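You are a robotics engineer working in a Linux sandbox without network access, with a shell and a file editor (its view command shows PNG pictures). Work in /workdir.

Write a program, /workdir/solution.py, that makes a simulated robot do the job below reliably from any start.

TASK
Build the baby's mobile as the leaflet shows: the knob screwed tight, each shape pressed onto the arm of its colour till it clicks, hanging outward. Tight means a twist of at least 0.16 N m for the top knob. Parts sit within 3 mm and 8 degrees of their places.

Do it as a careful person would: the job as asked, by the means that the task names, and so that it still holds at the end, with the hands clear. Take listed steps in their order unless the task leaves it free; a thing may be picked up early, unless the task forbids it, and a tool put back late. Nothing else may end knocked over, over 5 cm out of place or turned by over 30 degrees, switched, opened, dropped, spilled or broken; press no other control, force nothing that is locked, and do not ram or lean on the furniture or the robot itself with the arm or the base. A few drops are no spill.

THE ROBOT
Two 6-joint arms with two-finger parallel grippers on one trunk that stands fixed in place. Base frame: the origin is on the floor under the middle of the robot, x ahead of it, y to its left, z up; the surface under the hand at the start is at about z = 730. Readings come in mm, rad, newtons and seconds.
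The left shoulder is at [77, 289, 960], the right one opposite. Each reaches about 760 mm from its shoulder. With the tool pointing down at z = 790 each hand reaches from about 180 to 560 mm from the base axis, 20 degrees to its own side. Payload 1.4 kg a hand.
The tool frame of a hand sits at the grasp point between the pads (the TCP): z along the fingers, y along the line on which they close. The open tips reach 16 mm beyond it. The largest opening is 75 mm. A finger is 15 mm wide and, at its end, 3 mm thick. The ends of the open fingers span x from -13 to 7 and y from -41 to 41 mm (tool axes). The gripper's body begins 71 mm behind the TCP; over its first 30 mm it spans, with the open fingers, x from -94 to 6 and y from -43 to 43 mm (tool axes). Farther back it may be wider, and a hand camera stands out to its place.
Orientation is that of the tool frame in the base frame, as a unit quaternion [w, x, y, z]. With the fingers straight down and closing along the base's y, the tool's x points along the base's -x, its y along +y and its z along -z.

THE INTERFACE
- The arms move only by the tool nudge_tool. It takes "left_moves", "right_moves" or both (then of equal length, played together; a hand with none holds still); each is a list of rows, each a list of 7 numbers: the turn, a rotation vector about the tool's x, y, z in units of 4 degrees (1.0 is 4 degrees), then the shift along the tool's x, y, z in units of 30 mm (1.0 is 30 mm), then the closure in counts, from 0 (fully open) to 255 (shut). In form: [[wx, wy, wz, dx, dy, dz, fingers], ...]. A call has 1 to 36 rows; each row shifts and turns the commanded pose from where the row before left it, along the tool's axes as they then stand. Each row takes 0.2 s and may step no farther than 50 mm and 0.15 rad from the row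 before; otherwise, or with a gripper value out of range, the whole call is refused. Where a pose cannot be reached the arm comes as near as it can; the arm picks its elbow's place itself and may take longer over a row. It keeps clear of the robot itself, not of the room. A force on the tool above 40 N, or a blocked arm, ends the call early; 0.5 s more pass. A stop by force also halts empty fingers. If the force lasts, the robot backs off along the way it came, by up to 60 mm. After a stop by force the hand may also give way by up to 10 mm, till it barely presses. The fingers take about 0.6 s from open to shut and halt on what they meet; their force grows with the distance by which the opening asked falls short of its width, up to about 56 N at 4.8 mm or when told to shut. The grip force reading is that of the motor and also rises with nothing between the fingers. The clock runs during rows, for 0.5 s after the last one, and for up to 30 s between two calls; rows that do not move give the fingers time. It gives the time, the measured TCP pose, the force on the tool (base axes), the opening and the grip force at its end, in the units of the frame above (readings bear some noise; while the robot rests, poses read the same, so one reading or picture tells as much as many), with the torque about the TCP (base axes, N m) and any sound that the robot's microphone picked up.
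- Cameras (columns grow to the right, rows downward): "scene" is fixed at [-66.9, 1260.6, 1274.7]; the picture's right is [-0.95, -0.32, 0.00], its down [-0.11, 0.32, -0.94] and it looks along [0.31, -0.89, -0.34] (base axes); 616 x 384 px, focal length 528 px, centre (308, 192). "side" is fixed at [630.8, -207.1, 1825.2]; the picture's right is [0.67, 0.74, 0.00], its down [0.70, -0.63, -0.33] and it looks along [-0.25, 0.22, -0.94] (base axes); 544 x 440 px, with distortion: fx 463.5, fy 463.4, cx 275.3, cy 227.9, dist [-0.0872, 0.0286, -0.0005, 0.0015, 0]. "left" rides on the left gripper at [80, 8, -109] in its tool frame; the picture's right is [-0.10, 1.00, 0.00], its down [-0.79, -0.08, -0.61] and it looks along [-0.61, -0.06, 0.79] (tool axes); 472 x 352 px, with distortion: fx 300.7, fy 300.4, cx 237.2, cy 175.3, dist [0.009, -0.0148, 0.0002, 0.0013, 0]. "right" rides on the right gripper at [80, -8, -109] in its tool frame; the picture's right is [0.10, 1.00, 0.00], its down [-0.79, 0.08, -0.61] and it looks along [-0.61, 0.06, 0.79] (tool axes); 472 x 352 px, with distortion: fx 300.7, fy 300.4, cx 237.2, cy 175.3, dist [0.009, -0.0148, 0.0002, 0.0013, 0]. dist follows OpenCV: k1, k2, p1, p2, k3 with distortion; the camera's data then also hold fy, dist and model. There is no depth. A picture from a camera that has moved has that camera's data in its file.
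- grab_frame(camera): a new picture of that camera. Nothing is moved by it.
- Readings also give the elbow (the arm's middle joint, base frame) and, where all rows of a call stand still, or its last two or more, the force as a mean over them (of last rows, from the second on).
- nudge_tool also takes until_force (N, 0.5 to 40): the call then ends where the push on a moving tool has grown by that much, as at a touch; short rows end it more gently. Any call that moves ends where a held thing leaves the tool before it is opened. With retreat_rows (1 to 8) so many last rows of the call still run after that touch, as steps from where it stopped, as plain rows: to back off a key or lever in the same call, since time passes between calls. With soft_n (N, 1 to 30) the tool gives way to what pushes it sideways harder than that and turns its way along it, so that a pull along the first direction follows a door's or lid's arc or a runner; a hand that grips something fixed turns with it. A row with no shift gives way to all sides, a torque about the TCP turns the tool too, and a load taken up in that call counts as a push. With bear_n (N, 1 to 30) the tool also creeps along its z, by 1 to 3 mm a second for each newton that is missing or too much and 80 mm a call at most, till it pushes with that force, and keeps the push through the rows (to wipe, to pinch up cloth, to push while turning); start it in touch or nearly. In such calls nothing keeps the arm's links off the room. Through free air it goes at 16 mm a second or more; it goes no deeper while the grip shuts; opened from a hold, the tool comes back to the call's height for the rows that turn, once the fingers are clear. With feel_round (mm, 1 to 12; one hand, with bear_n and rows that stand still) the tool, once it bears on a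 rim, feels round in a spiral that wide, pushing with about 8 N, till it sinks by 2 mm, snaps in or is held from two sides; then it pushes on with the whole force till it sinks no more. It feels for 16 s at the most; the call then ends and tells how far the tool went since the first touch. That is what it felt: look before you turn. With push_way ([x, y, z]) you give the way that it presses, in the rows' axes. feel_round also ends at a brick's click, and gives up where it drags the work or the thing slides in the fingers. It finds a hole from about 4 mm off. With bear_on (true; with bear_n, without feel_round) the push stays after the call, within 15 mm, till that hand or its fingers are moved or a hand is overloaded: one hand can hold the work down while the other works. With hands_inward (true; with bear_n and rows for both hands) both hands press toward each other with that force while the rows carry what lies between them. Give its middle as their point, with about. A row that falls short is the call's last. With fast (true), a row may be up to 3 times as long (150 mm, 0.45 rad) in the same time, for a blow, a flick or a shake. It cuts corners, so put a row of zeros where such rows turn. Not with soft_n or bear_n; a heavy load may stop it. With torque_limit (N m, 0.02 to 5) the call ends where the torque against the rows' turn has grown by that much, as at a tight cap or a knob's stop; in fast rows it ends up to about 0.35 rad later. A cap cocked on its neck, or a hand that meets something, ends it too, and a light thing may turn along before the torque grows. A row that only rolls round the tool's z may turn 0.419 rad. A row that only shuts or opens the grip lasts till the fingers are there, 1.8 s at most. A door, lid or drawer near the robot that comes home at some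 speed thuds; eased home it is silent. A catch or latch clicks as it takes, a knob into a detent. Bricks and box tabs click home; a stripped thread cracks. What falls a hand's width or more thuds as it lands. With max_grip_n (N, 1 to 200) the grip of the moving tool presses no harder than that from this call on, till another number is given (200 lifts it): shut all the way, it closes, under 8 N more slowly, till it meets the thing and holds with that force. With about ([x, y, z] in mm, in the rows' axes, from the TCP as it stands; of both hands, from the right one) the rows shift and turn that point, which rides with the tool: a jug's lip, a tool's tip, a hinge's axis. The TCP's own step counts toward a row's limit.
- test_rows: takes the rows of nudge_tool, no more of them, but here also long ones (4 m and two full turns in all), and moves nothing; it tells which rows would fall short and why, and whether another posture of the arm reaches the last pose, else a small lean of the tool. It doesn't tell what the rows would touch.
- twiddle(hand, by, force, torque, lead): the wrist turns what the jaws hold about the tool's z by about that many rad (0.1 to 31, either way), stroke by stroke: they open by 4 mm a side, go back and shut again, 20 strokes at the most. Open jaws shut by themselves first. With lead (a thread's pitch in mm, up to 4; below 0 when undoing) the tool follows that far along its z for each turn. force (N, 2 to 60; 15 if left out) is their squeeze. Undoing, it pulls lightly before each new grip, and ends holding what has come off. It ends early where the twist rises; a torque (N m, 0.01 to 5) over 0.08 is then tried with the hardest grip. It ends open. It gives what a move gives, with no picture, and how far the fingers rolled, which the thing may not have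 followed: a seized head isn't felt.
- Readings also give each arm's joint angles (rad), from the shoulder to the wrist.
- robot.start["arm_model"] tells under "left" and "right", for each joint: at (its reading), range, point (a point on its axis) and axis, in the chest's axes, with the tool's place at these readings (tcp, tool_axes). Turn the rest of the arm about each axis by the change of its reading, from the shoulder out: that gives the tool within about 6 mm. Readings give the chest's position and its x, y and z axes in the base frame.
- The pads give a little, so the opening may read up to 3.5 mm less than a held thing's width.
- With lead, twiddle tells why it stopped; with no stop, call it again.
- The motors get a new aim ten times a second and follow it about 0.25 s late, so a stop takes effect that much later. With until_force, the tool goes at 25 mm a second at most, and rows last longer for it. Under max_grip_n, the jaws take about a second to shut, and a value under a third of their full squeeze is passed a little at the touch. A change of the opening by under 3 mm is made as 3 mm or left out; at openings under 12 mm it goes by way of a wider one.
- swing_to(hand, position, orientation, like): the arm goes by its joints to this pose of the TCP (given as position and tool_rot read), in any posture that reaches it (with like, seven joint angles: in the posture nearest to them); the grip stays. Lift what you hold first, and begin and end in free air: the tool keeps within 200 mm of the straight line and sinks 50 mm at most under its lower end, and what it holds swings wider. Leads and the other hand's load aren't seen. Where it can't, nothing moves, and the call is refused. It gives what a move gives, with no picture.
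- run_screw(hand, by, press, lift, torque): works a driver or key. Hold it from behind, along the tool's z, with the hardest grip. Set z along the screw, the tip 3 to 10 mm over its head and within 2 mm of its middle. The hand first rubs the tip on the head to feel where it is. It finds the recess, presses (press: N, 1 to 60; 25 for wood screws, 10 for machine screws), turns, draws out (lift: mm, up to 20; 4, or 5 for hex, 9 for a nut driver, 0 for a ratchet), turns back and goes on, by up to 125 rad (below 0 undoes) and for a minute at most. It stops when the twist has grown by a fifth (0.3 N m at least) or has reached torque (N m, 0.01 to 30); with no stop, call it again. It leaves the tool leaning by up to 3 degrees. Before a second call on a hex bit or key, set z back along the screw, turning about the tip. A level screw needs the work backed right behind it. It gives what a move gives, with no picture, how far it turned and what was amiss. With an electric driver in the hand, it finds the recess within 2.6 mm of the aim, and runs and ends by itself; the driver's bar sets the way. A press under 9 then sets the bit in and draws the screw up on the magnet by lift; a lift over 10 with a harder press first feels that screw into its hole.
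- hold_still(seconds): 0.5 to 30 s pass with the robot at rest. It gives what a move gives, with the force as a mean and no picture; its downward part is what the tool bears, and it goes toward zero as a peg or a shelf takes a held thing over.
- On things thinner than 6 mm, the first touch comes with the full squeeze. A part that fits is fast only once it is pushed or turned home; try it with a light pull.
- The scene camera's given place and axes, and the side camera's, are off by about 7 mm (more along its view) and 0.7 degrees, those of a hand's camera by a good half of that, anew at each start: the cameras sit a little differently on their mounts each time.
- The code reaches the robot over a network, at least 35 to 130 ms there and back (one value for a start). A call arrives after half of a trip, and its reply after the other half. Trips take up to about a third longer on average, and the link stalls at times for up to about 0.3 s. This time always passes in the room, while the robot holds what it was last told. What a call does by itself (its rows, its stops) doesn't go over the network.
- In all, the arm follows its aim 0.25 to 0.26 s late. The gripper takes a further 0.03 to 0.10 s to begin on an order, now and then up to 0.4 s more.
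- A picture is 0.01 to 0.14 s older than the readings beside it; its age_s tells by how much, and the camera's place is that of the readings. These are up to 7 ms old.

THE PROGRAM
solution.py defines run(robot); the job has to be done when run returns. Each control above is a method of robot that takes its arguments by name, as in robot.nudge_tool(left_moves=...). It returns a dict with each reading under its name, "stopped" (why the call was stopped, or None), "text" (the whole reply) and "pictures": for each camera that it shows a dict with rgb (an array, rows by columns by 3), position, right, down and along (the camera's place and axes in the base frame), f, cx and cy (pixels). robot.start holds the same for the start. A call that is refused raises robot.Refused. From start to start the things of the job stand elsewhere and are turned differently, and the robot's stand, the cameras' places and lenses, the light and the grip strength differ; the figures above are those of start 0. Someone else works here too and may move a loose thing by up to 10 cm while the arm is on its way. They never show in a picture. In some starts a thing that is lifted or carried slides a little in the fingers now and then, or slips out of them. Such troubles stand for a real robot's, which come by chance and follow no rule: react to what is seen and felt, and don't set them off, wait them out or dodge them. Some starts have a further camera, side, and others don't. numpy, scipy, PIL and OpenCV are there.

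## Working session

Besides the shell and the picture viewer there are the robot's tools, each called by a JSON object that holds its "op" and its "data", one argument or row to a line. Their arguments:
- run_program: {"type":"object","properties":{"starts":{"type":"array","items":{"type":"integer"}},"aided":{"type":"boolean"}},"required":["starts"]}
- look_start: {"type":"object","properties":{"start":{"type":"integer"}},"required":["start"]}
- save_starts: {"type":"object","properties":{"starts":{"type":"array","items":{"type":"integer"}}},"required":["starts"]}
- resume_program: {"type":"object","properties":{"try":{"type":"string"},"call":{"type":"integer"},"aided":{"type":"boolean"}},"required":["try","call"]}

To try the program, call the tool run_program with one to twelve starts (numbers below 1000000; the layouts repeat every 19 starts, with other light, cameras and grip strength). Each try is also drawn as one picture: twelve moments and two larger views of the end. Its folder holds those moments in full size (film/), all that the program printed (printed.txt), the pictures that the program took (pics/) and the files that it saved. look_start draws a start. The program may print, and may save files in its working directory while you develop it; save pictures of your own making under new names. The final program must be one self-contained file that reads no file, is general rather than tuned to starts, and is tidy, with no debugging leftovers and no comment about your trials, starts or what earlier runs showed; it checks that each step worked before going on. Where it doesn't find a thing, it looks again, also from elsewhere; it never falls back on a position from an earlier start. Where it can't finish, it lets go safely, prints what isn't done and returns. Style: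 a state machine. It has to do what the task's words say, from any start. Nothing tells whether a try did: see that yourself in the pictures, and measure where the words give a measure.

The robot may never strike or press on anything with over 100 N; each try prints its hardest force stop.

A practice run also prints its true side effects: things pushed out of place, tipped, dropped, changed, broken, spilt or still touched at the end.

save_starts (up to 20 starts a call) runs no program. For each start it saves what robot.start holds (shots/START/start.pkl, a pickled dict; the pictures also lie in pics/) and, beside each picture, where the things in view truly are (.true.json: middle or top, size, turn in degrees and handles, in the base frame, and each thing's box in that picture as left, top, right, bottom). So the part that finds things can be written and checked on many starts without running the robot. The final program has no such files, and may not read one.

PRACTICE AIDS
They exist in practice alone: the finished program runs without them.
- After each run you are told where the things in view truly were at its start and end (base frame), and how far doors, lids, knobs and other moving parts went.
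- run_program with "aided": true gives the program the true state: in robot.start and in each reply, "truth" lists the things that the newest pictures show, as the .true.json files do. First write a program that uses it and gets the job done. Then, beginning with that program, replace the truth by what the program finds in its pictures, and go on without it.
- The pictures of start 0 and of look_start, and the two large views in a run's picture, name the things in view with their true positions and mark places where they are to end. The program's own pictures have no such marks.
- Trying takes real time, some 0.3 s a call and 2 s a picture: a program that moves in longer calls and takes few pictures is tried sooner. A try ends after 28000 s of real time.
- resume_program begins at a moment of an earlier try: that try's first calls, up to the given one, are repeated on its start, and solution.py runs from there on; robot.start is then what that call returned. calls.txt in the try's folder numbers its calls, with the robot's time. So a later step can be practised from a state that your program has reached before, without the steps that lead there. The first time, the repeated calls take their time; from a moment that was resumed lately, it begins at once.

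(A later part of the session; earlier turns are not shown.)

```bash
cd /workdir; cat src/i_*.py
```

```text
# ---------------------------------------------------------------------------------------------------------------------
# The job

PATIENCE = 9  # how many setbacks are borne for one part
THREAD_PITCH = 1.25
SEARCH_SPOTS = [np.array([x, y, BOARD_Z]) for x in (250.0, 400.0, 550.0, 690.0) for y in range(-600, 601, 150)]


class State(Enum):
    SURVEY = auto()
    CHOOSE = auto()
    LOCATE = auto()
    PICK = auto()
    CARRY = auto()
    LAY = auto()
    SLIDE_ON = auto()
    START_THREAD = auto()
    CLICK_ON = auto()
    RELEASE = auto()
    TURN = auto()
    INSPECT = auto()
    RECOVER = auto()
    FINISH = auto()


class Job:
    """The state machine. Each state is a method of the same name that gives the next one."""

    def __init__(self, robot):
        self.cell = Cell(robot)
        self.world, self.hands = self.cell.world, self.cell.hands
        self.state, self.part, self.plan, self.hand = State.SURVEY, None, None, self.hands["left"]
        self.site, self.turn_left = None, 0.0
        self.tight = self.upright = self.inspected = False
        self.setbacks, self.shunned = Counter(), {name: [] for name in PARTS}

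    def step(self):
        try:
            self.state = getattr(self, self.state.name.lower())()
        except (Setback, self.cell.robot.Refused) as trouble:
            print(f"{self.state.name.lower()} ({self.part}): {trouble}")
            self.setbacks[self.part] += 1
            self.state = State.RECOVER

    # -- Taking stock

    def survey(self):
        """Calibrates the cameras, and looks over the whole table."""
        world, hands = self.world, self.hands.values()
        for hand in hands:
            hand.travel(view_joints(world, hand.side, *OVERVIEW))
        for hand in hands:
            hand.open(22)
            sight = hand.sight()
            sight.calibrate_mount()
            sight.calibrate_colours()
            hand.open()
        sights = [hand.sight() for hand in hands]
        for sight in sights:
            sight.calibrate_mount()
        if not find_board(world, sights):
            raise Setback("no board in sight")
        for sight in sights:
            sight.study()
            sight.note_clutter()
        for hand in hands:
            for view in VIEWS:
                hand.travel(view_joints(world, hand.side, *view))
                sights.append(hand.look())
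                sights[-1].note_clutter()
            hand.travel(PARKED)
        find_leaflet(world, sights)
        return State.CHOOSE

    def choose(self):
        """Finds the next step from what the world holds."""
        world = self.world
        if self.holding():
            return State.CARRY
        if max(self.setbacks.values(), default=0) > PATIENCE:
            return State.FINISH
        if "board" not in world:
            return State.SURVEY
        for self.part in PARTS:
            if self.part not in world or (world.loose(self.part) and self.part not in world.sure):
                return State.LOCATE
        if self.site is None:
            self.site = choose_site(world)
        if world.loose("foot") and norm(world.pose("foot")[:3, 3] - self.site) > 20:
            return self.choose_for_site()
        for self.part in ("mast", "disc", *ARMS, "knob"):
            if not world.built_in(self.part):
                return self.take_up(self.planner().plan(self.goals(), world.pose("foot")[:3, 3]))
        shapes = [name for name in SHAPES if not world.built_in(name)]
        if not self.tight or not (shapes or self.upright):
            self.turn_left = 20
            return State.TURN
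        if shapes:
            self.part = shapes[0]
            self.turn_left, name, plan = plan_shapes(world, shapes, self.shunned) or (0, shapes[0], None)
            self.part = "knob" if self.turn_left else name
            return State.TURN if self.turn_left else self.take_up(plan)
        return State.FINISH if self.inspected else State.INSPECT

    def choose_for_site(self):
        """Clears the foot's site, then brings the foot there."""
        world = self.world
        for self.part in PARTS[1:]:
            if crowding(world, self.part, self.site) > 0:
                later = goals_of(moved_foot(world, frame(self.site)), "mast") if self.part == "mast" else []
                rests = resting_places(world, self.part, self.site, MODELS[self.part].rests())
                plan = self.planner().detour(rests, later) or self.planner().detour(rests, [])
                if plan or off_things(world, [self.part], self.site) < FOOT_RADIUS + 8:
                    return self.take_up(plan)
        self.part = "foot"
        return self.take_up(self.planner().plan(self.goals(), self.site))

    def planner(self, held_by=None):
        return Planner(self.world, self.part, held_by, self.shunned[self.part])

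    def goals(self):
        if self.part == "foot":
            return [Place(frame(self.site) @ spin(UP, yaw)) for yaw in range(0, 360, 30)]
        return goals_of(self.world, self.part)

    def take_up(self, plan):
        self.plan = plan
        if plan is None:
            raise Setback("no grasp in reach")
        self.hand = self.hands[plan.side]
        return State.PICK

    def holding(self):
        return bool(self.world.children(self.hand.side))

    def view(self, spot, distances):
        """Looks down on a spot with the nearer hand, or else with the other. None if neither can."""
        for hand in sorted(self.hands.values(), key=lambda hand: norm(spot - SHOULDERS[hand.side])):
            hand.open()
            if norm((spot - hand.other.pose[:3, 3])[:2]) < 260:
                hand.other.travel(PARKED, polite=True)
            lean = np.append(RANDOM.normal(0, 0.2, 2), 1)
            joints = hand.vantage(spot + 12 * UP, distances, lean, 55, through=[self.part])
            if joints is not None:
                hand.travel(joints, polite=True)
                sight = hand.look()
                sight.review()
                return sight
        return None

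    def locate(self):
        """Takes close looks at the part till it is sure how it lies. If it isn't there, searches the whole table."""
        world, name = self.world, self.part
        distances = (270, 380) if name in ARMS or name in ("mast", "foot") else (200, 340)
        tried, spots = [], list(SEARCH_SPOTS)
        usual = world.hints[name][0] if world.hints[name] else world.pose("board")[:3, 3]
        while name not in world.sure:
            if name in world:
                sights = [self.view(world.middle(name), distances) for _ in range(3) if name in world and name not in world.sure]
                if name in world and any(name in sight.matches for sight in sights if sight):
                    world.sure.add(name)
                elif name in world:
                    world.forget(name)
                continue
            hints = [hint for hint in world.hints[name] if sum(norm(hint - spot) < 60 for spot in tried) < 2]
            if hints and len(tried) < 8 + 2 * (len(SEARCH_SPOTS) - len(spots)):
                spot = max(hints, key=lambda hint: sum(norm(hint - other) < 45 for other in hints)
                           + min(0, off_edge(world, hint)) / 40)
            elif spots:
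                spot = spots.pop(np.argmin([norm(spot - usual) for spot in spots]))
            else:
                self.setbacks[name] += PATIENCE // 2
                raise Setback("not found")
            tried.append(spot)
            self.view(spot, distances)
        return State.CHOOSE

    # -- Picking, carrying and laying down

    def pick(self):
        world, name, plan, hand = self.world, self.part, self.plan, self.hand
        planned, point = world.pose(name), carried(inverse(plan.grasp), plan.point)
        hand.open(plan.width + 2 * FINGER_PLAY)
        hand.travel(hand.reach(planned @ plan.grasp @ shift(z=-BACK_OFF)))
        seen = name in hand.look().matches
        if name not in world or norm(world.middle(name) - carried(planned, MODELS[name].middle)) > 9:
            world.sure.discard(name)
            raise Setback("it has been moved")
        self.shunned[name].append(plan)
        hand.line(self.grasp_pose() @ shift(z=-20))
        if not (name in hand.look().matches or seen) or name not in world:
            raise Setback("it doesn't show where the hand expects it")
        hand.settle(self.grasp_pose() @ shift(z=-20), point, 1.0, 1.5, 3)
        tool = self.grasp_pose()
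        hand.line(shift(z=1) @ tool, 8)
        error = hand.settle(tool, point, 0.9, 2.0, 3)
        log('at grasp', error, hand.force)
        if norm(error) > 4.5:
            raise Setback("the fingers don't get round it")
        hand.grip()
        world.attach(name, hand.side, spread(1.5, 1.5, 2, 2) if plan.firm else spread(2.5, 2.5, 7, 7))
        log('gripped', hand.opening, plan.width)
        self.check_grip()
        hand.line(shift(z=LIFT) @ hand.pose, 8, free=False)
        hand.learn(1.0)
        self.check_load()
        log('lifted', hand.opening, between(inverse(plan.grasp), world.value[name]) * (1, 1, 1, 57, 57, 57))
        self.shunned[name].pop()
        return State.CARRY

    def grasp_pose(self):
        """The planned grasp on the part as it is now known to lie, turned as planned where the part is round."""
        return self.world.pose(self.part) @ self.plan.grasp

    def grip_fits(self):
        return max(0.5, self.plan.width - (6.5 if self.plan.firm else 12)) < self.hand.opening < self.plan.width + 5

    def check_grip(self):
        if not self.grip_fits():
            raise Setback(f"the fingers are {self.hand.opening:.0f} mm apart, not {self.plan.width:.0f}")

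    def check_load(self):
        self.check_grip()
        if self.part in self.hand.look().missed and self.part in self.hand.look().missed:
            raise Setback("it doesn't show in the hand as it should")

    def carry(self):
        """Plans anew for the part as it sits in the fingers, and takes it over its goal."""
        world, hand, planner = self.world, self.hand, self.planner(self.plan)
        goal, quitting = self.plan.goal, self.setbacks[self.part] > PATIENCE
        goals = [] if quitting else self.goals() if goal.seat or self.part == "foot" else [goal]
        site = world.pose("foot")[:3, 3] if world.children("foot") else self.site
        plan = planner.plan(goals, site)
        if plan is None:
            raise Setback("there is no place for it")
        self.plan = plan
        hand.travel(hand.reach(self.over_goal(plan.goal.rise + 5)))
        self.check_load()
        if plan.goal.seat is None:
            return State.LAY
        return State.CLICK_ON if self.part in SHAPES else State.START_THREAD if self.part == "knob" else State.SLIDE_ON

    def goal_pose(self):
        seat = self.plan.goal.seat
        return self.world.pose(seat.parent) @ seat.pose if seat else self.plan.goal.pose

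    def over_goal(self, height):
        """The tool's pose with which the part is this far over its goal."""
        goal = self.goal_pose()
        way = goal[:3, 2] if self.plan.goal.seat else UP
        return frame(height * way) @ goal @ inverse(self.world.value[self.part])

    def misfit(self):
        return between(self.goal_pose(), self.world.pose(self.part))

    def mouth(self):
        """The held part's origin in the tool frame."""
        return self.world.value[self.part][:3, 3]

    def let_go(self):
        self.hand.open(self.hand.opening + 3 + 2 * FINGER_PLAY)

    def lay(self):
        world, name, hand = self.world, self.part, self.hand
        shell = carried(self.goal_pose(), MODELS[name].cloud)
        if off_things(world, [other for other in world.things() if world.loose(other)], shell).min() < 3:
            self.plan = self.plan._replace(goal=Place(shift(z=-100) @ self.plan.goal.pose))
            raise Setback("its place has been taken")
        hand.line(self.over_goal(6))
        hand.settle(self.over_goal(6), within=2, degrees=1.5, tries=3)
        if name == "foot":
            hand.droop = DROOP
        hand.line(self.over_goal(-0.7), 4, free=False)
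        log('down', self.misfit(), hand.force)
        self.let_go()
        world.add(name, None, self.plan.goal.pose, spread(3, 3, 4, 4))
        if name == "foot":
            world.rest(name)
        hand.line(hand.pose @ shift(z=-BACK_OFF))
        hand.look().review()
        return State.CHOOSE

    # -- Putting parts on their seats

    def weakest(self):
        """The level direction in which the part's place over its seat is least sure, and the deviation in it."""
        turn = self.world.pose(self.part)[:2, :3]
        values, vectors = np.linalg.eigh(turn @ self.world.doubt(self.plan.goal.seat.parent, self.part)[:3, :3] @ turn.T)
        return np.append(vectors[:, 1], 0), np.sqrt(values[1])

    def watch(self, point, rise=0.7, distances=(230, 400), **options):
        """Brings the other hand to where it sees a point from the side."""
        other = self.hand.other
        other.open()
        way = unit((SHOULDERS[other.side] - point) * (1, 1, 0)) + rise * UP
        joints = other.vantage(point, distances, way, 70, **options)
        log('vantage', joints)
        other.travel(PARKED if joints is None else joints, polite=True)

    def align(self, height):
        """Holds the part over its seat, and corrects its place by both cameras."""
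        world, hand, seat = self.world, self.hand, self.plan.goal.seat
        hand.line(self.over_goal(height), 6)
        for attempt in range(5):
            error = hand.settle(self.over_goal(height), self.mouth(), 0.6, 0.7, 4)
            world.loosen(self.part, spread(0.15, 0.15, 0.15, 0.15))
            if self.part != "mast":
                world.loosen("mast", 0.2 * WOBBLE)
            self.check_load()
            if attempt and self.weakest()[1] > 0.5:
                self.watch_seat()
            hand.other.look()
            log('align', error, self.misfit() * (1, 1, 1, 57, 57, 57), self.weakest()[1])
            if norm(self.misfit()[:2]) < 0.7 and norm(self.misfit()[3:]) < 1.5 * DEGREE and self.weakest()[1] < 0.5 + 0.1 * attempt:
                return

    def watch_seat(self):
        seat, ends = self.plan.goal.seat, (self.over_goal(0), self.over_goal(0) @ shift(z=-BACK_OFF))
        self.watch(carried(self.goal_pose(), seat.entry * UP), avoid=[self.weakest()[0]], through=(self.part, seat.parent),
                   others=[self.hand.reach(end) for end in ends])

    def approach_seat(self):
        self.watch_seat()
        self.hand.other.look()
        self.hand.settle(self.over_goal(self.plan.goal.rise - 5), self.mouth(), 0.8, 1.0, 4)

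    def ease_down(self, lowest, stride):
        """Pushes the part lightly down toward a height over its seat, till it stalls. Gives the height reached."""
        height, stalls = self.plan.goal.seat.entry + 2, 0
        while height > lowest + 0.8 and stalls < 2:
            ahead = 2 if height > self.plan.goal.seat.entry - 5 else min(stride, height)
            self.hand.push(self.over_goal(height - ahead), -4 * UP, self.mouth())
            self.check_grip()
            reached = self.misfit()[2]
            log('push', self.misfit() * (1, 1, 1, 57, 57, 57), self.hand.force)
            stalls, height = stalls + 1 if reached > height - 1 else 0, reached
        return height

    def slide_on(self):
        """The mast is pushed down to the bottom of its socket; the disc and the arms slide home once they are guided."""
        entry = self.plan.goal.seat.entry
        lowest, stride, enough = (0, 8, 2.5) if self.part == "mast" else (max(0, entry - 12), 3, entry - 5)
        self.approach_seat()
        for _ in range(4):
            self.align(entry + 3.5)
            if self.ease_down(lowest, stride) < enough:
                return State.RELEASE
        self.shunned[self.part].append(self.plan)
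        self.plan = self.plan._replace(firm=False)
        raise Setback("it doesn't go on")

    def start_thread(self):
        """Lowers the knob onto its stud, and gives it a first stroke."""
        world, hand = self.world, self.hand
        self.approach_seat()
        for _ in range(4):
            self.align(self.plan.goal.seat.entry + 3)
            if self.ease_down(0, 2) < 2:
                hand.grip(25)
                hand.sweep(stroke_from(world, hand.side, self.goal_pose(), self.over_goal(0))[:17], -3 * UP)
                return State.RELEASE
        self.shunned["knob"].append(self.plan)
        self.plan = self.plan._replace(firm=False)
        raise Setback("it doesn't go onto its stud")

    def click_on(self):
        """Lowers a shape's cap over its pin, and presses ever harder till it clicks."""
        hand, seat = self.hand, self.plan.goal.seat
        self.upright = self.inspected = False
        self.approach_seat()
        for _ in range(4):
            self.align(seat.entry + 3.5)
            self.cell.sounds.clear()
            if self.ease_down(3, 2) < 5.5:
                break
        else:
            self.shunned[self.part].append(self.plan)
            self.plan = self.plan._replace(firm=False)
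            raise Setback("it doesn't go over its pin")
        way, drift = carried(self.goal_pose(), np.array([(0, 0, 0), (-0.25, 0, -1)])), np.zeros(6)
        for newtons in (6, 8, 10, 12, 14, 17, 20, 24, 28):
            if self.cell.sounds:
                break
            height = self.misfit()[2]
            drift += 0.5 * self.misfit() * (1, 1, 0, 1, 1, 1)
            target = self.goal_pose() @ shift(z=height - 1) @ untwist(-drift) @ inverse(self.world.value[self.part])
            hand.push(target, newtons * (way[1] - way[0]), self.mouth(), 2)
            log('press', newtons, self.misfit() * (1, 1, 1, 57, 57, 57), hand.force)
            self.check_grip()
        self.world.loosen("mast", 4 * WOBBLE)
        if not self.cell.sounds:
            raise Setback("it doesn't click")
        return State.RELEASE

    def release(self):
        """Lets go of a part on its seat, and checks that it sits there."""
        world, name, hand, seat = self.world, self.part, self.hand, self.plan.goal.seat
        height = self.misfit()[2]
        hand.line(hand.pose if name == "knob" else self.over_goal(max(0, height)), 3, free=False)
        self.let_go()
        world.add(name, seat.parent, seat.pose, spread(0.2, 1 + max(0, height) / 2, 0.7, 2))
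        world.loosen("mast", WOBBLE)
        hand.line(hand.pose @ shift(z=-BACK_OFF))
        sights = hand.look(), hand.other.look()
        log('seated', self.misfit() * (1, 1, 1, 57, 57, 57))
        if not any(name in sight.matches for sight in sights):
            self.view(world.middle(name), (200, 340))
        if not world.best_view[name]:
            world.forget(name)
            raise Setback("it doesn't show on its seat")
        return State.CHOOSE

    def turn(self):
        """Turns the knob clockwise till the mobile has turned along as far as is wanted.

        The foot slips on the felt only at a twist well above the one that makes the knob tight, the more so as the hand
        bears down on it. Each stroke also sets the mast upright.
        """
        world = self.world
        side, grasp = plan_stroke(world)
        hand = self.hand = self.hands[side]
        start, spun = world.pose("knob") @ grasp, 0.0
        hand.open(52)
        hand.travel(hand.reach(start @ shift(z=-BACK_OFF / 2)))
        hand.look()
        stroke = stroke_from(world, side, world.pose("knob"), start)
        self.watch(world.middle("knob") - 20 * UP, 0.6, (320, 430), through=PARTS, others=[hand.reach(tool) for tool in stroke[::6]])
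        hand.other.look()
        while True:
            start[:3, 3] = carried(world.pose("knob"), 12 * UP) - 8 * start[:3, 2]
            hand.line(start, 8)
            hand.settle(start, (0, 0, 8), 0.8, 2, 3)
            hand.grip(25)
            log('knob grip', hand.opening)
            if not 24 < hand.opening < 33:
                raise Setback("the knob isn't between the fingers")
            axis = world.pose("foot")
            upright = frame(np.append(axis[:2, 3] - world.pose("knob")[:2, 3], 0)) @ start
            stroke = stroke_from(world, side, axis, upright)[:round(self.turn_left / STROKE_STEP) + 1 if self.tight else None]
            hand.sweep(stroke, -6 * UP)
            log('stroke', len(stroke), hand.force, self.cell.reply[side + '_wrist_torque'])
            hand.line(stroke[-1], 4, free=False)
            hand.open(52)
            spun += STROKE_STEP * (len(stroke) - 1)
            self.follow_stroke(STROKE_STEP * (len(stroke) - 1))
            if self.turn_left < 6:
                break
            if spun > 360 * 10:
                raise Setback("the knob doesn't get tight")
            hand.sweep([*stroke[::-3], stroke[0]], fast=True)
        hand.line(hand.pose @ shift(z=-BACK_OFF / 2))
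        hand.look()
        self.upright = True
        return State.CHOOSE

    def follow_stroke(self, degrees):
        """Sees how far the knob has come down in a stroke, and how far the mobile has turned along."""
        world = self.world
        world.value["knob"] = shift(z=max(STACK_TOP, world.value["knob"][2, 3] - THREAD_PITCH * degrees / 360))
        world.loosen("knob", spread(0, 0.4, 0.2, 0))
        world.loosen("mast", WOBBLE)
        before, sights = yaw_of(world.pose("mast")), [hand.sight() for hand in (self.hand.other, self.hand)]
        if all(sight.find_yaw() is None for sight in sights):
            raise Setback("the mobile's arms don't show")
        for sight in sights:
            sight.study()
        turn = (before - yaw_of(world.pose("mast")) + 30) % 360 - 30
        log('turned', turn, 'knob', world.value['knob'][:3, 3], 'foot', world.pose('foot')[:3, 3], full('knob'), full('foot'))
        if turn > 12 and world.value["knob"][2, 3] < STACK_TOP + 1.5:
            self.tight = True
        if self.tight:
            self.turn_left -= turn

    # -- Ending

    def inspect(self):
        """Looks at the mobile from both sides: every shape has to hang on its pin."""
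        world, seen = self.world, set()
        for name in SHAPES:
            if name not in seen:
                self.part = name
                sights = [self.view(world.middle(name) + 30 * UP, (230, 380)) for _ in range(2)]
                seen.update(*(sight.matches for sight in sights if sight))
            if name not in seen:
                world.forget(name)
                raise Setback("it doesn't hang on its pin any more")
        self.inspected = True
        return State.CHOOSE

    def recover(self):
        """Frees the hand, and gives up the belief in a load that isn't there."""
        world, hand = self.world, self.hand
        if self.setbacks[self.part] > PATIENCE + 5:
            return State.FINISH
        for each in self.hands.values():
            if each.astray:
                each.resync()
        hand.play([], rest=2)
        if self.holding() and not (self.grip_fits() and self.part not in hand.look().missed):
            world.forget(self.part)
        if not self.holding() and hand.closure == 255:
            self.let_go()
        hand.withdraw()
        if "board" in world:
            hand.look()
        world.sure.discard(self.part)
        return State.CHOOSE

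    def finish(self):
        for hand in self.hands.values():
            hand.open()
            hand.travel(PARKED, polite=True)
        undone = [name for name in PARTS[1:] if not self.world.built_in(name)] + ["tightening the knob"] * (not self.tight)
        print("Not done: " + ", ".join(undone) if undone else "The mobile is built.")
        return None
```

```bash
cd /workdir; cat dev/wrap.py; sed -n 232,246p src/e_vis.py; cat dev/p3.py dev/plib.py; cat /tmp/q.py; cat /tmp/replay.log
```

```text
# ======================================================= development wrapper (not part of the final program)
import base64, io, pickle, time, zlib, traceback, enum
np.set_printoptions(precision=2, suppress=True, linewidth=200)
TRUE={'foot':'weighted foot','mast':'mobile mast','disc':'hub disc','knob':'top knob','board':'green project board','leaflet':'baby mobile leaflet'}
TRUE.update({n:n.replace('/',' and ') for n in ARMS});TRUE.update({n:f'{c} hanging {n}' for n,c in SHAPES.items()})
class _P(pickle.Pickler):
    def persistent_id(self,o):
        if isinstance(o,type) and globals().get(o.__name__) is o: return ('cls',o.__name__)
        if isinstance(o,enum.Enum): return ('enum',type(o).__name__,o.name)
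        if isinstance(o,Dev): return ('robot',)
        return None
class _U(pickle.Unpickler):
    def persistent_load(self,p):
        return globals()[p[1]] if p[0]=='cls' else globals()[p[1]][p[2]] if p[0]=='enum' else globals().get('DEV')
def dumps(o):
    f=io.BytesIO();_P(f,4).dump(o);return zlib.compress(f.getvalue(),1)
def loads(b): return _U(io.BytesIO(zlib.decompress(b))).load()
def mstr(m): return 'None' if m is None else 's%.2f f%.2f c%.2f x%.0f L%.0f sh%.2f'%m[3:9]
class Dev:
    def __init__(self,robot,n=0):
        self.r,self.n,self.start,self.Refused=robot,n,robot.start,robot.Refused
        self.lines=[];self.pics=open('pics.pkl','wb');self.calls=[];self.truth={};self.t0=time.time();self.clock=0;self.job=None
    def __getattr__(self,name):
        f=getattr(self.r,name)
        def call(**kw):
            self.n+=1
            try: o=f(**kw)
            except self.Refused as e:
                log('REFUSED',name,e);raise
            self.clock=o.get('clock',self.clock)
            for t in o.get('truth') or []: self.truth[t['name']]=t
            self.calls.append((self.n,name,kw,{k:v for k,v in o.items() if k!='pictures'}))
            extra=[l for l in o.get('text','').split('\n') if not l.startswith(('left','right','clock','chest','truth'))]
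            extra+=[f'{k}: {o[k]}' for k in o if k.startswith(('left ','right ')) and 'allow a turn' not in k]
            if name!='grab_frame' and any(extra): log('  ',name,' | '.join(extra)[:400])
            return o
        return call
def log(*a):
    DEV.lines.append(f'[{DEV.n} {DEV.clock:.0f}s] '+' '.join(str(x) for x in a))
def say(*a):
    log(*a);_print(DEV.lines[-1])
_print=print
def errors(w,names=None):
    T=DEV.truth
    if TRUE['board'] not in T or 'board' not in w: return ''
    B=T[TRUE['board']];G=frame((*B['centre'][:2],739),UP*B['yaw']*DEGREE)@inverse(w.pose('board'))
    return '; '.join(f"{n} {(carried(G@w.pose(n),MODELS[n].middle)-T[TRUE[n]]['centre']).round().astype(int)}" for n in names or w.things() if n in w and TRUE[n] in T and n!='board')
_sight_init=Sight.__init__
def _init(self,world,side,shot):
    self.number=DEV.n
    pickle.dump((DEV.n,side,dumps(world),{k:v for k,v in shot.items() if k!='rgb'},cv2.imencode('.png',np.asarray(shot['rgb']))[1],dict(DEV.truth)),DEV.pics);DEV.pics.flush()
    _sight_init(self,world,side,shot)
_study=Sight.study
def _st(self,*a,**k):
    had=set(self.world.things());t=time.process_time();_study(self,*a,**k);now=set(self.world.things())
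    log(f'look#{self.number}',self.side,'%.1fs'%(time.process_time()-t),' '.join(f"{n.split('/')[0]}:{m.support:.2f}/{m.surprise:.0f}" for n,m in self.matches.items()),
        *[f'| MISS {n} {mstr(m)}' for n,m in self.missed.items()],*[f'| FOUND {n}' for n in now-had],*[f'| FORGOT {n}' for n in had-now])
def full(n):
    t=DEV.truth.get(TRUE[n]);return t and (n[:6],[int(x) for x in t['centre']],t['yaw'],t['tilt'])
def run(robot):
    global DEV,print
    print=say
    Sight.__init__=_init;Sight.study=_st
    DEV=Dev(robot,RESUME[0] if RESUME else 0);cks={}
    try:
        if RESUME:
            job=loads(base64.b64decode(RESUME[1]));job.cell.take(robot.start)
        else: job=Job(DEV)
        DEV.job=job
        if 'prelude' in globals(): prelude(job)
        if 'experiment' in globals() and RESUME and not EXP_AT: experiment(job)
        else:
          while job.state is not None:
            if EXP_AT and EXP_AT(job):
                if 'experiment' in globals(): experiment(job)
                break
            log('==',job.state.name,job.part,'real %.0f cpu %.0f'%(time.time()-DEV.t0,time.process_time()),*([] if job.state.name not in ('PICK','LAY') else [job.plan.side,'cost %.1f w %.0f'%(job.plan.cost,job.plan.width),'seat' if job.plan.goal.seat else job.plan.goal.pose[:2,3].round(),'lean %.0f/%.0f'%tuple(np.degrees(np.arccos(-(T@job.plan.grasp)[2,2])) for T in (job.world.pose(job.part),job.plan.goal.pose))]))
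            job.step();cks[DEV.n]=dumps(job);open('log.txt','w').write('\n'.join(DEV.lines)+'\n')
            if sum(job.setbacks.values())>STOP_AFTER: break
        cks[DEV.n]=dumps(job)
        log(errors(job.world))
    except Exception as e:
        say(traceback.format_exc()[-900:])
        try: cks[DEV.n]=dumps(job)
        except Exception: pass
    finally:
        _print('calls',DEV.n,'clock %.0f'%DEV.clock,'real %.0f'%(time.time()-DEV.t0),'cpu %.0f'%time.process_time())
        open('log.txt','w').write('\n'.join(DEV.lines)+'\n');pickle.dump(cks,open('cks.pkl','wb'));pickle.dump(DEV.calls,open('calls.pkl','wb'));DEV.pics.close()
RESUME=None
EXP_AT=None
STOP_AFTER=4
            if np.arccos(np.clip(unit(centre) @ unit(middle), -1, 1)) < sum(angles) + 0.05:
                screens.append((carried(place, model.verts), model.faces))
        return screens

    def take(self, name, match):
        self.world.observe(self.camera, name, match.pose, match.information, match.gradient)
        self.matches[name] = match
        self.world.best_view[name] = max(self.world.best_view.get(name, 0), match.length * match.support)

    def unslip(self, name, match):
        """Moves a part along its slide if it fits better there, and gives the match to go on with."""
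        model, world = MODELS[name], self.world
        slip = model.slide and self.picture.slip(model, match.pose, self.screens(name, match.pose))
        if slip is not None:
            to_ends = np.outer(model.slide, model.slide)
exec(open('dev/plib.py').read())
from collections import defaultdict
c=spread(1,1,1,1)
def do(w,n,p,out,t):
    s=w.pose(n);lean=lambda T:np.degrees(np.arccos(-(T@p.grasp)[2,2]))
    out.append(f"{n[:4]}{'' if p.goal.seat else '>(%.0f,%.0f)'%tuple(p.goal.pose[:2,3])}:{p.side[0]}{p.cost:.1f}/{lean(s):.0f}/{lean(p.goal.pose):.0f}"+('' if time.time()-t<8 else f'[{time.time()-t:.0f}s]'))
    if p.goal.seat: w.add(n,p.goal.seat.parent,p.goal.seat.pose if n!='knob' else shift(z=STACK_TOP),c)
    else: w.add(n,None,p.goal.pose,c)
def move(w,n,site,goals_of,out):
    for hop in range(3):
        t=time.time();goals=goals_of();p=Planner(w,n).plan(goals,site)
        if p is None: out.append(f'{n[:6]}:FAIL');return False
        do(w,n,p,out,t)
        if p.goal.seat is not None or n=='foot' or not goals: return True
for L in map(int,sys.argv[1:]):
    w=world_of(L);site=choose_site(w);out=[]
    for n in PARTS[1:]:
        if n in w and crowding(w,n,site)>0: move(w,n,site,lambda:[],out)
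    move(w,'foot',site,lambda:[Place(frame(site)@spin(UP,30*k)) for k in range(12)],out)
    for n in PARTS[1:7]:
        if n not in w or not move(w,n,site,lambda:goals_of(w,n),out):
            if n not in w: out.append(n[:4]+':?')
            s=seats_of(w,n)[0];w.add(n,s.parent,s.pose,c)
    out.append('\n    ')
    for _ in range(14):
        left=[n for n in SHAPES if n in w and w.parent[n] is None]
        if not left: break
        t=time.time();r=plan_shapes(w,left,defaultdict(list))
        if r is None: out.append(f'FAIL{left}');break
        if r[0]: out.append(f'T{r[0]}');w.value['foot']=w.value['foot']@spin(UP,-r[0])
        do(w,r[1],r[2],out,t)
    print(L,site[:2],' '.join(out),flush=True)
def world_of(L): return loads(open(f'dev/worlds/{L}.pkl','rb').read())[0]
def built(w,site,yaw,shapes=SHAPES):
    w=copy.deepcopy(w);c=spread(1,1,1,1)
    w.add('foot',None,frame((*site,BOARD_Z))@spin(UP,yaw),c);w.add('mast','foot',shift(z=12),c);w.add('disc','mast',shift(z=160),c)
    for k,a in enumerate(ARMS): w.add(a,'mast',shift(z=168+10*k)@spin(UP,ARMS[a][2]),c)
    w.add('knob','mast',shift(z=198),c)
    for n in shapes:
        arm=next(a for a in ARMS if SHAPES[n] in ARMS[a]);w.add(n,arm,spin(UP,180*ARMS[arm].index(SHAPES[n]))@shift(PIN_RADIUS,0,9.5),c)
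    return w
def pitch_of(G):
    z=G.tools[:,:3,2];return np.degrees(np.arctan2(-z[:,0],-z[:,2]))   # 0 from the top, +90 from outside, -90 from inside
def feasible(p,side,pose,rise,back=BACK_OFF):
    c=p.costs(side,pose,rise,back);return np.array([np.isfinite(c[k]) and p.clear(side,pose,rise,k,back) for k in range(len(c))])
exec(open('dev/plib.py').read())
w=built(world_of(0),(315,50),0,[])
t=time.time();side,g=plan_stroke(w);k=w.pose('knob');print(side,g,len(stroke_from(w,side,k,k@g)),(k@g)[2],time.time()-t)
```

```bash
cd /workdir; sleep 60; cat /tmp/replay.log | cut -c1-200; dev/r.sh /tmp/q.py; ./mk.py
```

```text
008_start0 missing [] off ['leaflet [-18   1  -1]'] clutter [[529.0, 656.0]] [] {}
008_start3 missing ['moon'] off ['leaflet [-15   7  -1]'] clutter [[575.0, 740.0]] [] {'moon': [[562.0, -179.0], [612.0, -164.0], [602.0, -164.0], [564.0, -163.0], [618.0, -171.0], [610.0, -172.0]]}
008_start7 missing [] off ['leaflet [-19  -3  -1]'] clutter [[552.0, 630.0]] [] {}
031_start1 missing [] off ['leaflet [-23  -4  -1]'] clutter [[568.0, 628.0]] [] {}
031_start10 missing [] off ['leaflet [-11   1  -1]'] clutter [[569.0, 593.0]] [] {}
031_start2 missing [] off ['leaflet [-23   4  -1]'] clutter [[537.0, 546.0]] [] {}
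031_start4 missing [] off ['leaflet [-20  -6  -1]'] clutter [[567.0, 632.0]] [] {}
031_start5 missing [] off ['leaflet [-21  -5  -1]'] clutter [[534.0, 628.0]] [] {}
031_start6 missing ['heart'] off ['leaflet [-16   5  -1]'] clutter [[519.0, 477.0], [664.0, 736.0], [447.0, 691.0]] [] {'heart': [[321.0, -564.0], [300.0, 63.0], [707.0, -227.0], [702.0, -223.0], [295
031_start8 missing ['sun'] off ['leaflet [-16  -4  -1]'] clutter [[536.0, 456.0], [658.0, 710.0], [479.0, 700.0], [731.0, 683.0], [323.0, 698.0]] [] {'sun': [[577.0, 563.0], [651.0, 701.0], [726.0, 75
031_start9 missing ['sun'] off ['leaflet [-26   5  -1]'] clutter [[537.0, 528.0], [476.0, 515.0]] [] {'sun': [[378.0, 282.0], [547.0, 606.0], [269.0, -284.0], [486.0, 745.0], [517.0, 604.0], [507.0, 7
032_start30 missing [] off ['leaflet [-18  -4  -1]'] clutter [[549.0, 648.0]] [] {}
032_start31 missing [] off ['leaflet [-22   4  -1]'] clutter [[514.0, 471.0], [451.0, 487.0]] [] {}
032_start32 missing [] off ['leaflet [-15  -3  -1]'] clutter [[505.0, 619.0]] [] {}
032_start33 missing ['heart'] off ['leaflet [-18  -5  -1]'] clutter [[532.0, 629.0]] [] {'heart': [[289.0, -305.0], [715.0, -20.0], [703.0, 213.0], [270.0, -356.0], [292.0, -307.0], [277.0, -306.0]]}
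032_start34 missing ['pink/teal arm'] off ['leaflet [-18   9  -1]'] clutter [[565.0, 639.0], [583.0, 725.0]] [] {'pink/teal arm': [[355.0, 520.0], [323.0, -141.0], [301.0, -133.0], [340.0, 496.0], [34
032_start35 missing ['moon', 'heart'] off ['leaflet [-25   0  -1]', 'yellow/blue arm [ 3 -2 -7]'] clutter [[489.0, 538.0], [509.0, 468.0], [445.0, 483.0]] [] {'moon': [[482.0, -345.0], [485.0, -345.0]
032_start36 missing [] off ['leaflet [-22  -5  -1]', 'mast [285  25 -17]'] clutter [[565.0, 643.0]] [] {}
032_start37 missing [] off ['leaflet [-20   0  -1]', 'mast [ 0 50 -1]'] clutter [[627.0, 691.0], [567.0, 646.0]] [] {}
left [[-0.63 -0.77  0.11 -0.89]
 [-0.75  0.64  0.13 -1.06]
 [-0.17  0.   -0.98 19.88]
 [ 0.    0.    0.    1.  ]] 26 [ -0.17   0.    -0.98 968.88] 0.21950387954711914
```

{"op": "run_program", "data": {
  "starts": [0,1,2,4],
  "aided": true
}}

```text
start 0: the program ran to its end; ended at 242 s after 146 calls; force stops 0; side effects: none; picture: runs/033_start0/film.png
truly, at the start (base frame, mm): weighted foot middle [526.0, -32.0, 760.0], turned 119.0 degrees; mobile mast middle [321.0, 73.0, 749.0], turned 115.0 degrees; hub disc middle [568.0, 287.0, 743.0], turned 164.0 degrees; yellow and blue arm middle [479.0, 359.0, 748.0], turned -92.0 degrees; pink and teal arm middle [354.0, 442.0, 748.0], turned 92.0 degrees; orange and purple arm middle [414.0, 360.0, 748.0], turned 88.0 degrees; top knob middle [543.0, 172.0, 751.0], turned -19.0 degrees; yellow hanging star middle [555.0, -188.0, 745.0], turned -141.0 degrees; blue hanging cloud middle [370.0, -313.0, 799.0], turned -2.0 degrees; pink hanging heart middle [280.0, -216.0, 744.0], turned 178.0 degrees; teal hanging fish middle [500.0, -318.0, 800.0], turned -2.0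 degrees; orange hanging sun middle [285.0, -321.0, 745.0], turned -6.0 degrees; purple hanging moon middle [419.0, -409.0, 752.0], turned -92.0 degrees; green project board middle [421.0, 70.0, 782.0], turned -92.0 degrees
truly, at the end (base frame, mm): weighted foot middle [301.0, 36.0, 760.0], turned 178.0 degrees; mobile mast middle [302.0, 35.0, 856.0], turned 118.0 degrees; hub disc middle [568.0, 287.0, 743.0], turned 164.0 degrees; yellow and blue arm middle [479.0, 359.0, 748.0], turned -92.0 degrees; pink and teal arm middle [354.0, 442.0, 748.0], turned 92.0 degrees; orange and purple arm middle [414.0, 360.0, 748.0], turned 88.0 degrees; top knob middle [543.0, 172.0, 751.0], turned -19.0 degrees; yellow hanging star middle [555.0, -188.0, 745.0], turned -141.0 degrees; blue hanging cloud middle [370.0, -313.0, 799.0], turned -2.0 degrees; pink hanging heart middle [280.0, -216.0, 744.0], turned 178.0 degrees; teal hanging fish middle [500.0, -318.0, 800.0], turned -2.0 degrees; orange hanging sun middle [285.0, -321.0, 745.0], turned -6.0 degrees; purple hanging moon middle [419.0, -409.0, 752.0], turned -92.0 degrees; green project board middle [421.0, 70.0, 782.0], turned -92.0 degrees; toddler t-shirt middle [558.0, 688.0, 765.0], its own corners (two of the hem, then the upper outer ends) [[465.0, 664.0, 734.0], [558.0, 658.0, 731.0], [634.0, 623.0, 733.0], [526.0, 783.0, 731.0]], the middle of its top edge [649.0, 729.0, 739.0], 22% lying open; baby mobile leaflet middle [761.0, -35.0, 863.0], turned -92.0 degrees
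[128 210s] choose (disc): no grasp in reach
[133 221s] choose (disc): no grasp in reach
[138 230s] choose (disc): no grasp in reach
[142 236s] choose (disc): no grasp in reach
[146 242s] choose (disc): no grasp in reach
calls 146 clock 242 real 263 cpu 50

start 1: the program ran to its end; ended at 1161 s after 682 calls; force stops 1, the hardest at 41 N; side effects: wm arm yellow is still touched; wm cloud is still touched; picture: runs/033_start1/film.png
truly, at the start (base frame, mm): weighted foot middle [438.0, 8.0, 760.0], turned -85.0 degrees; mobile mast middle [317.0, 2.0, 749.0], turned 95.0 degrees; hub disc middle [568.0, 239.0, 743.0], turned -95.0 degrees; yellow and blue arm middle [470.0, 290.0, 748.0], turned -91.0 degrees; pink and teal arm middle [340.0, 292.0, 748.0], turned -91.0 degrees; orange and purple arm middle [405.0, 291.0, 748.0], turned 89.0 degrees; top knob middle [573.0, 16.0, 751.0], turned 159.0 degrees; yellow hanging star middle [577.0, -229.0, 741.0], turned -11.0 degrees; blue hanging cloud middle [373.0, -383.0, 799.0], turned -1.0 degrees; pink hanging heart middle [286.0, -241.0, 744.0], turned -174.0 degrees; teal hanging fish middle [503.0, -385.0, 800.0], turned -1.0 degrees; orange hanging sun middle [338.0, -460.0, 740.0], turned 141.0 degrees; purple hanging moon middle [445.0, -276.0, 755.0], turned -27.0 degrees; green project board middle [417.0, 1.0, 782.0], turned -91.0 degrees
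truly, at the end (base frame, mm): weighted foot middle [301.0, 59.0, 760.0], turned -152.0 degrees; mobile mast middle [301.0, 53.0, 856.0], turned 28.0 degrees; hub disc middle [301.0, 49.0, 915.0], turned 150.0 degrees; yellow and blue arm middle [301.0, 48.0, 928.0], turned 90.0 degrees; pink and teal arm middle [301.0, 47.0, 938.0], turned 150.0 degrees; orange and purple arm middle [302.0, 46.0, 948.0], turned -150.0 degrees; top knob middle [301.0, 45.0, 961.0], turned 69.0 degrees; yellow hanging star middle [573.0, -225.0, 741.0], turned -14.0 degrees; blue hanging cloud middle [300.0, -72.0, 906.0], turned 72.0 degrees; pink hanging heart middle [284.0, -232.0, 744.0], turned -175.0 degrees; teal hanging fish middle [501.0, -376.0, 800.0], turned -12.0 degrees; orange hanging sun middle [335.0, -446.0, 740.0], turned 125.0 degrees; purple hanging moon middle [444.0, -266.0, 755.0], turned -37.0 degrees; green project board middle [416.0, 10.0, 782.0], turned -91.0 degrees
[488 832s] turn (knob): the left hand was stopped: stopped in row 24 (left hand): the held thing left the tool; the commanded pose is now the measured one
[567 993s] click_on (cloud): it doesn't click
[621 1062s] click_on (cloud): the right hand was stopped: stopped in row 5 (right hand): the force on the tool passed its limit at 41 N (the readings are from after the stop); the commanded pose is now the measured one
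[654 1113s] click_on (cloud): it doesn't click
[682 1161s] click_on (cloud): it doesn't click
calls 682 clock 1161 real 1974 cpu 143

start 2: the program ran to its end; ended at 1396 s after 850 calls; force stops 2, the hardest at 42 N; side effects: none; picture: runs/033_start2/film.png
truly, at the start (base frame, mm): weighted foot middle [429.0, -216.0, 760.0], turned 179.0 degrees; mobile mast middle [325.0, -85.0, 749.0], turned 91.0 degrees; hub disc middle [550.0, 130.0, 743.0], turned -90.0 degrees; yellow and blue arm middle [475.0, 205.0, 748.0], turned -90.0 degrees; pink and teal arm middle [345.0, 205.0, 748.0], turned -90.0 degrees; orange and purple arm middle [410.0, 205.0, 748.0], turned 90.0 degrees; top knob middle [618.0, 170.0, 742.0], turned 69.0 degrees; yellow hanging star middle [601.0, -426.0, 741.0], turned -56.0 degrees; blue hanging cloud middle [385.0, -470.0, 799.0], turned 0.0 degrees; pink hanging heart middle [366.0, -535.0, 740.0], turned -108.0 degrees; teal hanging fish middle [515.0, -471.0, 800.0], turned 0.0 degrees; orange hanging sun middle [292.0, -345.0, 745.0], turned -119.0 degrees; purple hanging moon middle [605.0, -299.0, 753.0], turned 0.0 degrees; green project board middle [425.0, -85.0, 782.0], turned -90.0 degrees
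truly, at the end (base frame, mm): weighted foot middle [314.0, 13.0, 761.0], turned 134.0 degrees; mobile mast middle [309.0, 13.0, 858.0], turned -106.0 degrees; hub disc middle [307.0, 12.0, 916.0], turned -167.0 degrees; yellow and blue arm middle [306.0, 12.0, 930.0], turned -47.0 degrees; pink and teal arm middle [306.0, 12.0, 940.0], turned 12.0 degrees; orange and purple arm middle [305.0, 12.0, 950.0], turned 72.0 degrees; top knob middle [304.0, 12.0, 963.0], turned -7.0 degrees; yellow hanging star middle [601.0, -428.0, 745.0], turned -48.0 degrees; blue hanging cloud middle [380.0, -470.0, 802.0], turned 0.0 degrees; pink hanging heart middle [363.0, -535.0, 742.0], turned -105.0 degrees; teal hanging fish middle [201.0, -12.0, 910.0], turned 38.0 degrees; orange hanging sun middle [289.0, -344.0, 745.0], turned -123.0 degrees; purple hanging moon middle [621.0, -308.0, 746.0], turned 175.0 degrees; toddler t-shirt middle [558.0, 538.0, 765.0], its own corners (two of the hem, then the upper outer ends) [[465.0, 514.0, 734.0], [558.0, 508.0, 731.0], [634.0, 473.0, 733.0], [526.0, 633.0, 731.0]], the middle of its top edge [649.0, 579.0, 739.0], 22% lying open
[675 1066s] click_on (fish): the right hand was stopped: stopped in row 3 (right hand): the force on the tool passed its limit at 41 N (the readings are from after the stop); the commanded pose is now the measured one
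[723 1124s] click_on (fish): the right hand was stopped: stopped in row 6 (right hand): the force on the tool passed its limit at 42 N (the readings are from after the stop); the commanded pose is now the measured one
[734 1147s] locate (fish): the right hand was stopped: row 3 (row 3: the arm would meet the robot's body; short by 7.0 mm and 0.07 rad)
[740 1152s] locate (fish): the right hand was stopped: row 3 (row 3: the arm would meet the robot's body; short by 10.0 mm and 0.122 rad)
[850 1396s] locate (fish): not found
calls 850 clock 1396 real 2002 cpu 180

start 4: the program ran to its end; ended at 679 s after 447 calls; force stops 0; side effects: wm knob is still touched; picture: runs/033_start4/film.png
truly, at the start (base frame, mm): weighted foot middle [457.0, -15.0, 760.0], turned -92.0 degrees; mobile mast middle [317.0, -11.0, 749.0], turned 100.0 degrees; hub disc middle [569.0, -17.0, 743.0], turned 174.0 degrees; yellow and blue arm middle [582.0, 394.0, 748.0], turned -60.0 degrees; pink and teal arm middle [347.0, 278.0, 748.0], turned -92.0 degrees; orange and purple arm middle [412.0, 276.0, 748.0], turned 88.0 degrees; top knob middle [576.0, 167.0, 751.0], turned 37.0 degrees; yellow hanging star middle [417.0, -333.0, 745.0], turned -167.0 degrees; blue hanging cloud middle [365.0, -398.0, 799.0], turned -2.0 degrees; pink hanging heart middle [343.0, -215.0, 744.0], turned 125.0 degrees; teal hanging fish middle [495.0, -402.0, 800.0], turned -2.0 degrees; orange hanging sun middle [317.0, -327.0, 745.0], turned -17.0 degrees; purple hanging moon middle [602.0, -318.0, 751.0], turned -48.0 degrees; green project board middle [417.0, -14.0, 782.0], turned -92.0 degrees
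truly, at the end (base frame, mm): weighted foot middle [303.0, 48.0, 760.0], turned -120.0 degrees; mobile mast middle [304.0, 48.0, 856.0], turned -123.0 degrees; hub disc middle [303.0, 48.0, 915.0], turned 177.0 degrees; yellow and blue arm middle [304.0, 48.0, 928.0], turned -63.0 degrees; pink and teal arm middle [303.0, 48.0, 938.0], turned -3.0 degrees; orange and purple arm middle [304.0, 48.0, 948.0], turned 57.0 degrees; top knob middle [304.0, 48.0, 968.0], turned -10.0 degrees; yellow hanging star middle [417.0, -333.0, 745.0], turned -167.0 degrees; blue hanging cloud middle [365.0, -398.0, 799.0], turned -2.0 degrees; pink hanging heart middle [343.0, -215.0, 744.0], turned 125.0 degrees; teal hanging fish middle [495.0, -402.0, 800.0], turned -2.0 degrees; orange hanging sun middle [317.0, -327.0, 745.0], turned -17.0 degrees; purple hanging moon middle [602.0, -318.0, 751.0], turned -48.0 degrees; green project board middle [417.0, -14.0, 782.0], turned -92.0 degrees
[139 230s] choose (disc): no grasp in reach
[384 574s] start_thread (knob): it doesn't go onto its stud
[447 678s] Traceback (most recent call last):
  File "solution.py", line 2511, in run
    job.step();cks[DEV.n]=dumps(job);open('log.txt','w').write('\n'.join(DEV.lines)+'\n')
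    ~~~~~~~~^^
  File "solution.py", line 1953, in step
    self.state = getattr(self, self.state.name.lower())()
                 ~~~~~~~~~~~~~~~~~~~~~~~~~~~~~~~~~~~~~~^^
  File "solution.py", line 2356, in turn
    hand.line(stroke[-1], 4, free=False)
              ~~~~~~^^^^
IndexError: index -1 is out of bounds for axis 0 with size 0

calls 447 clock 678 real 881 cpu 92
```

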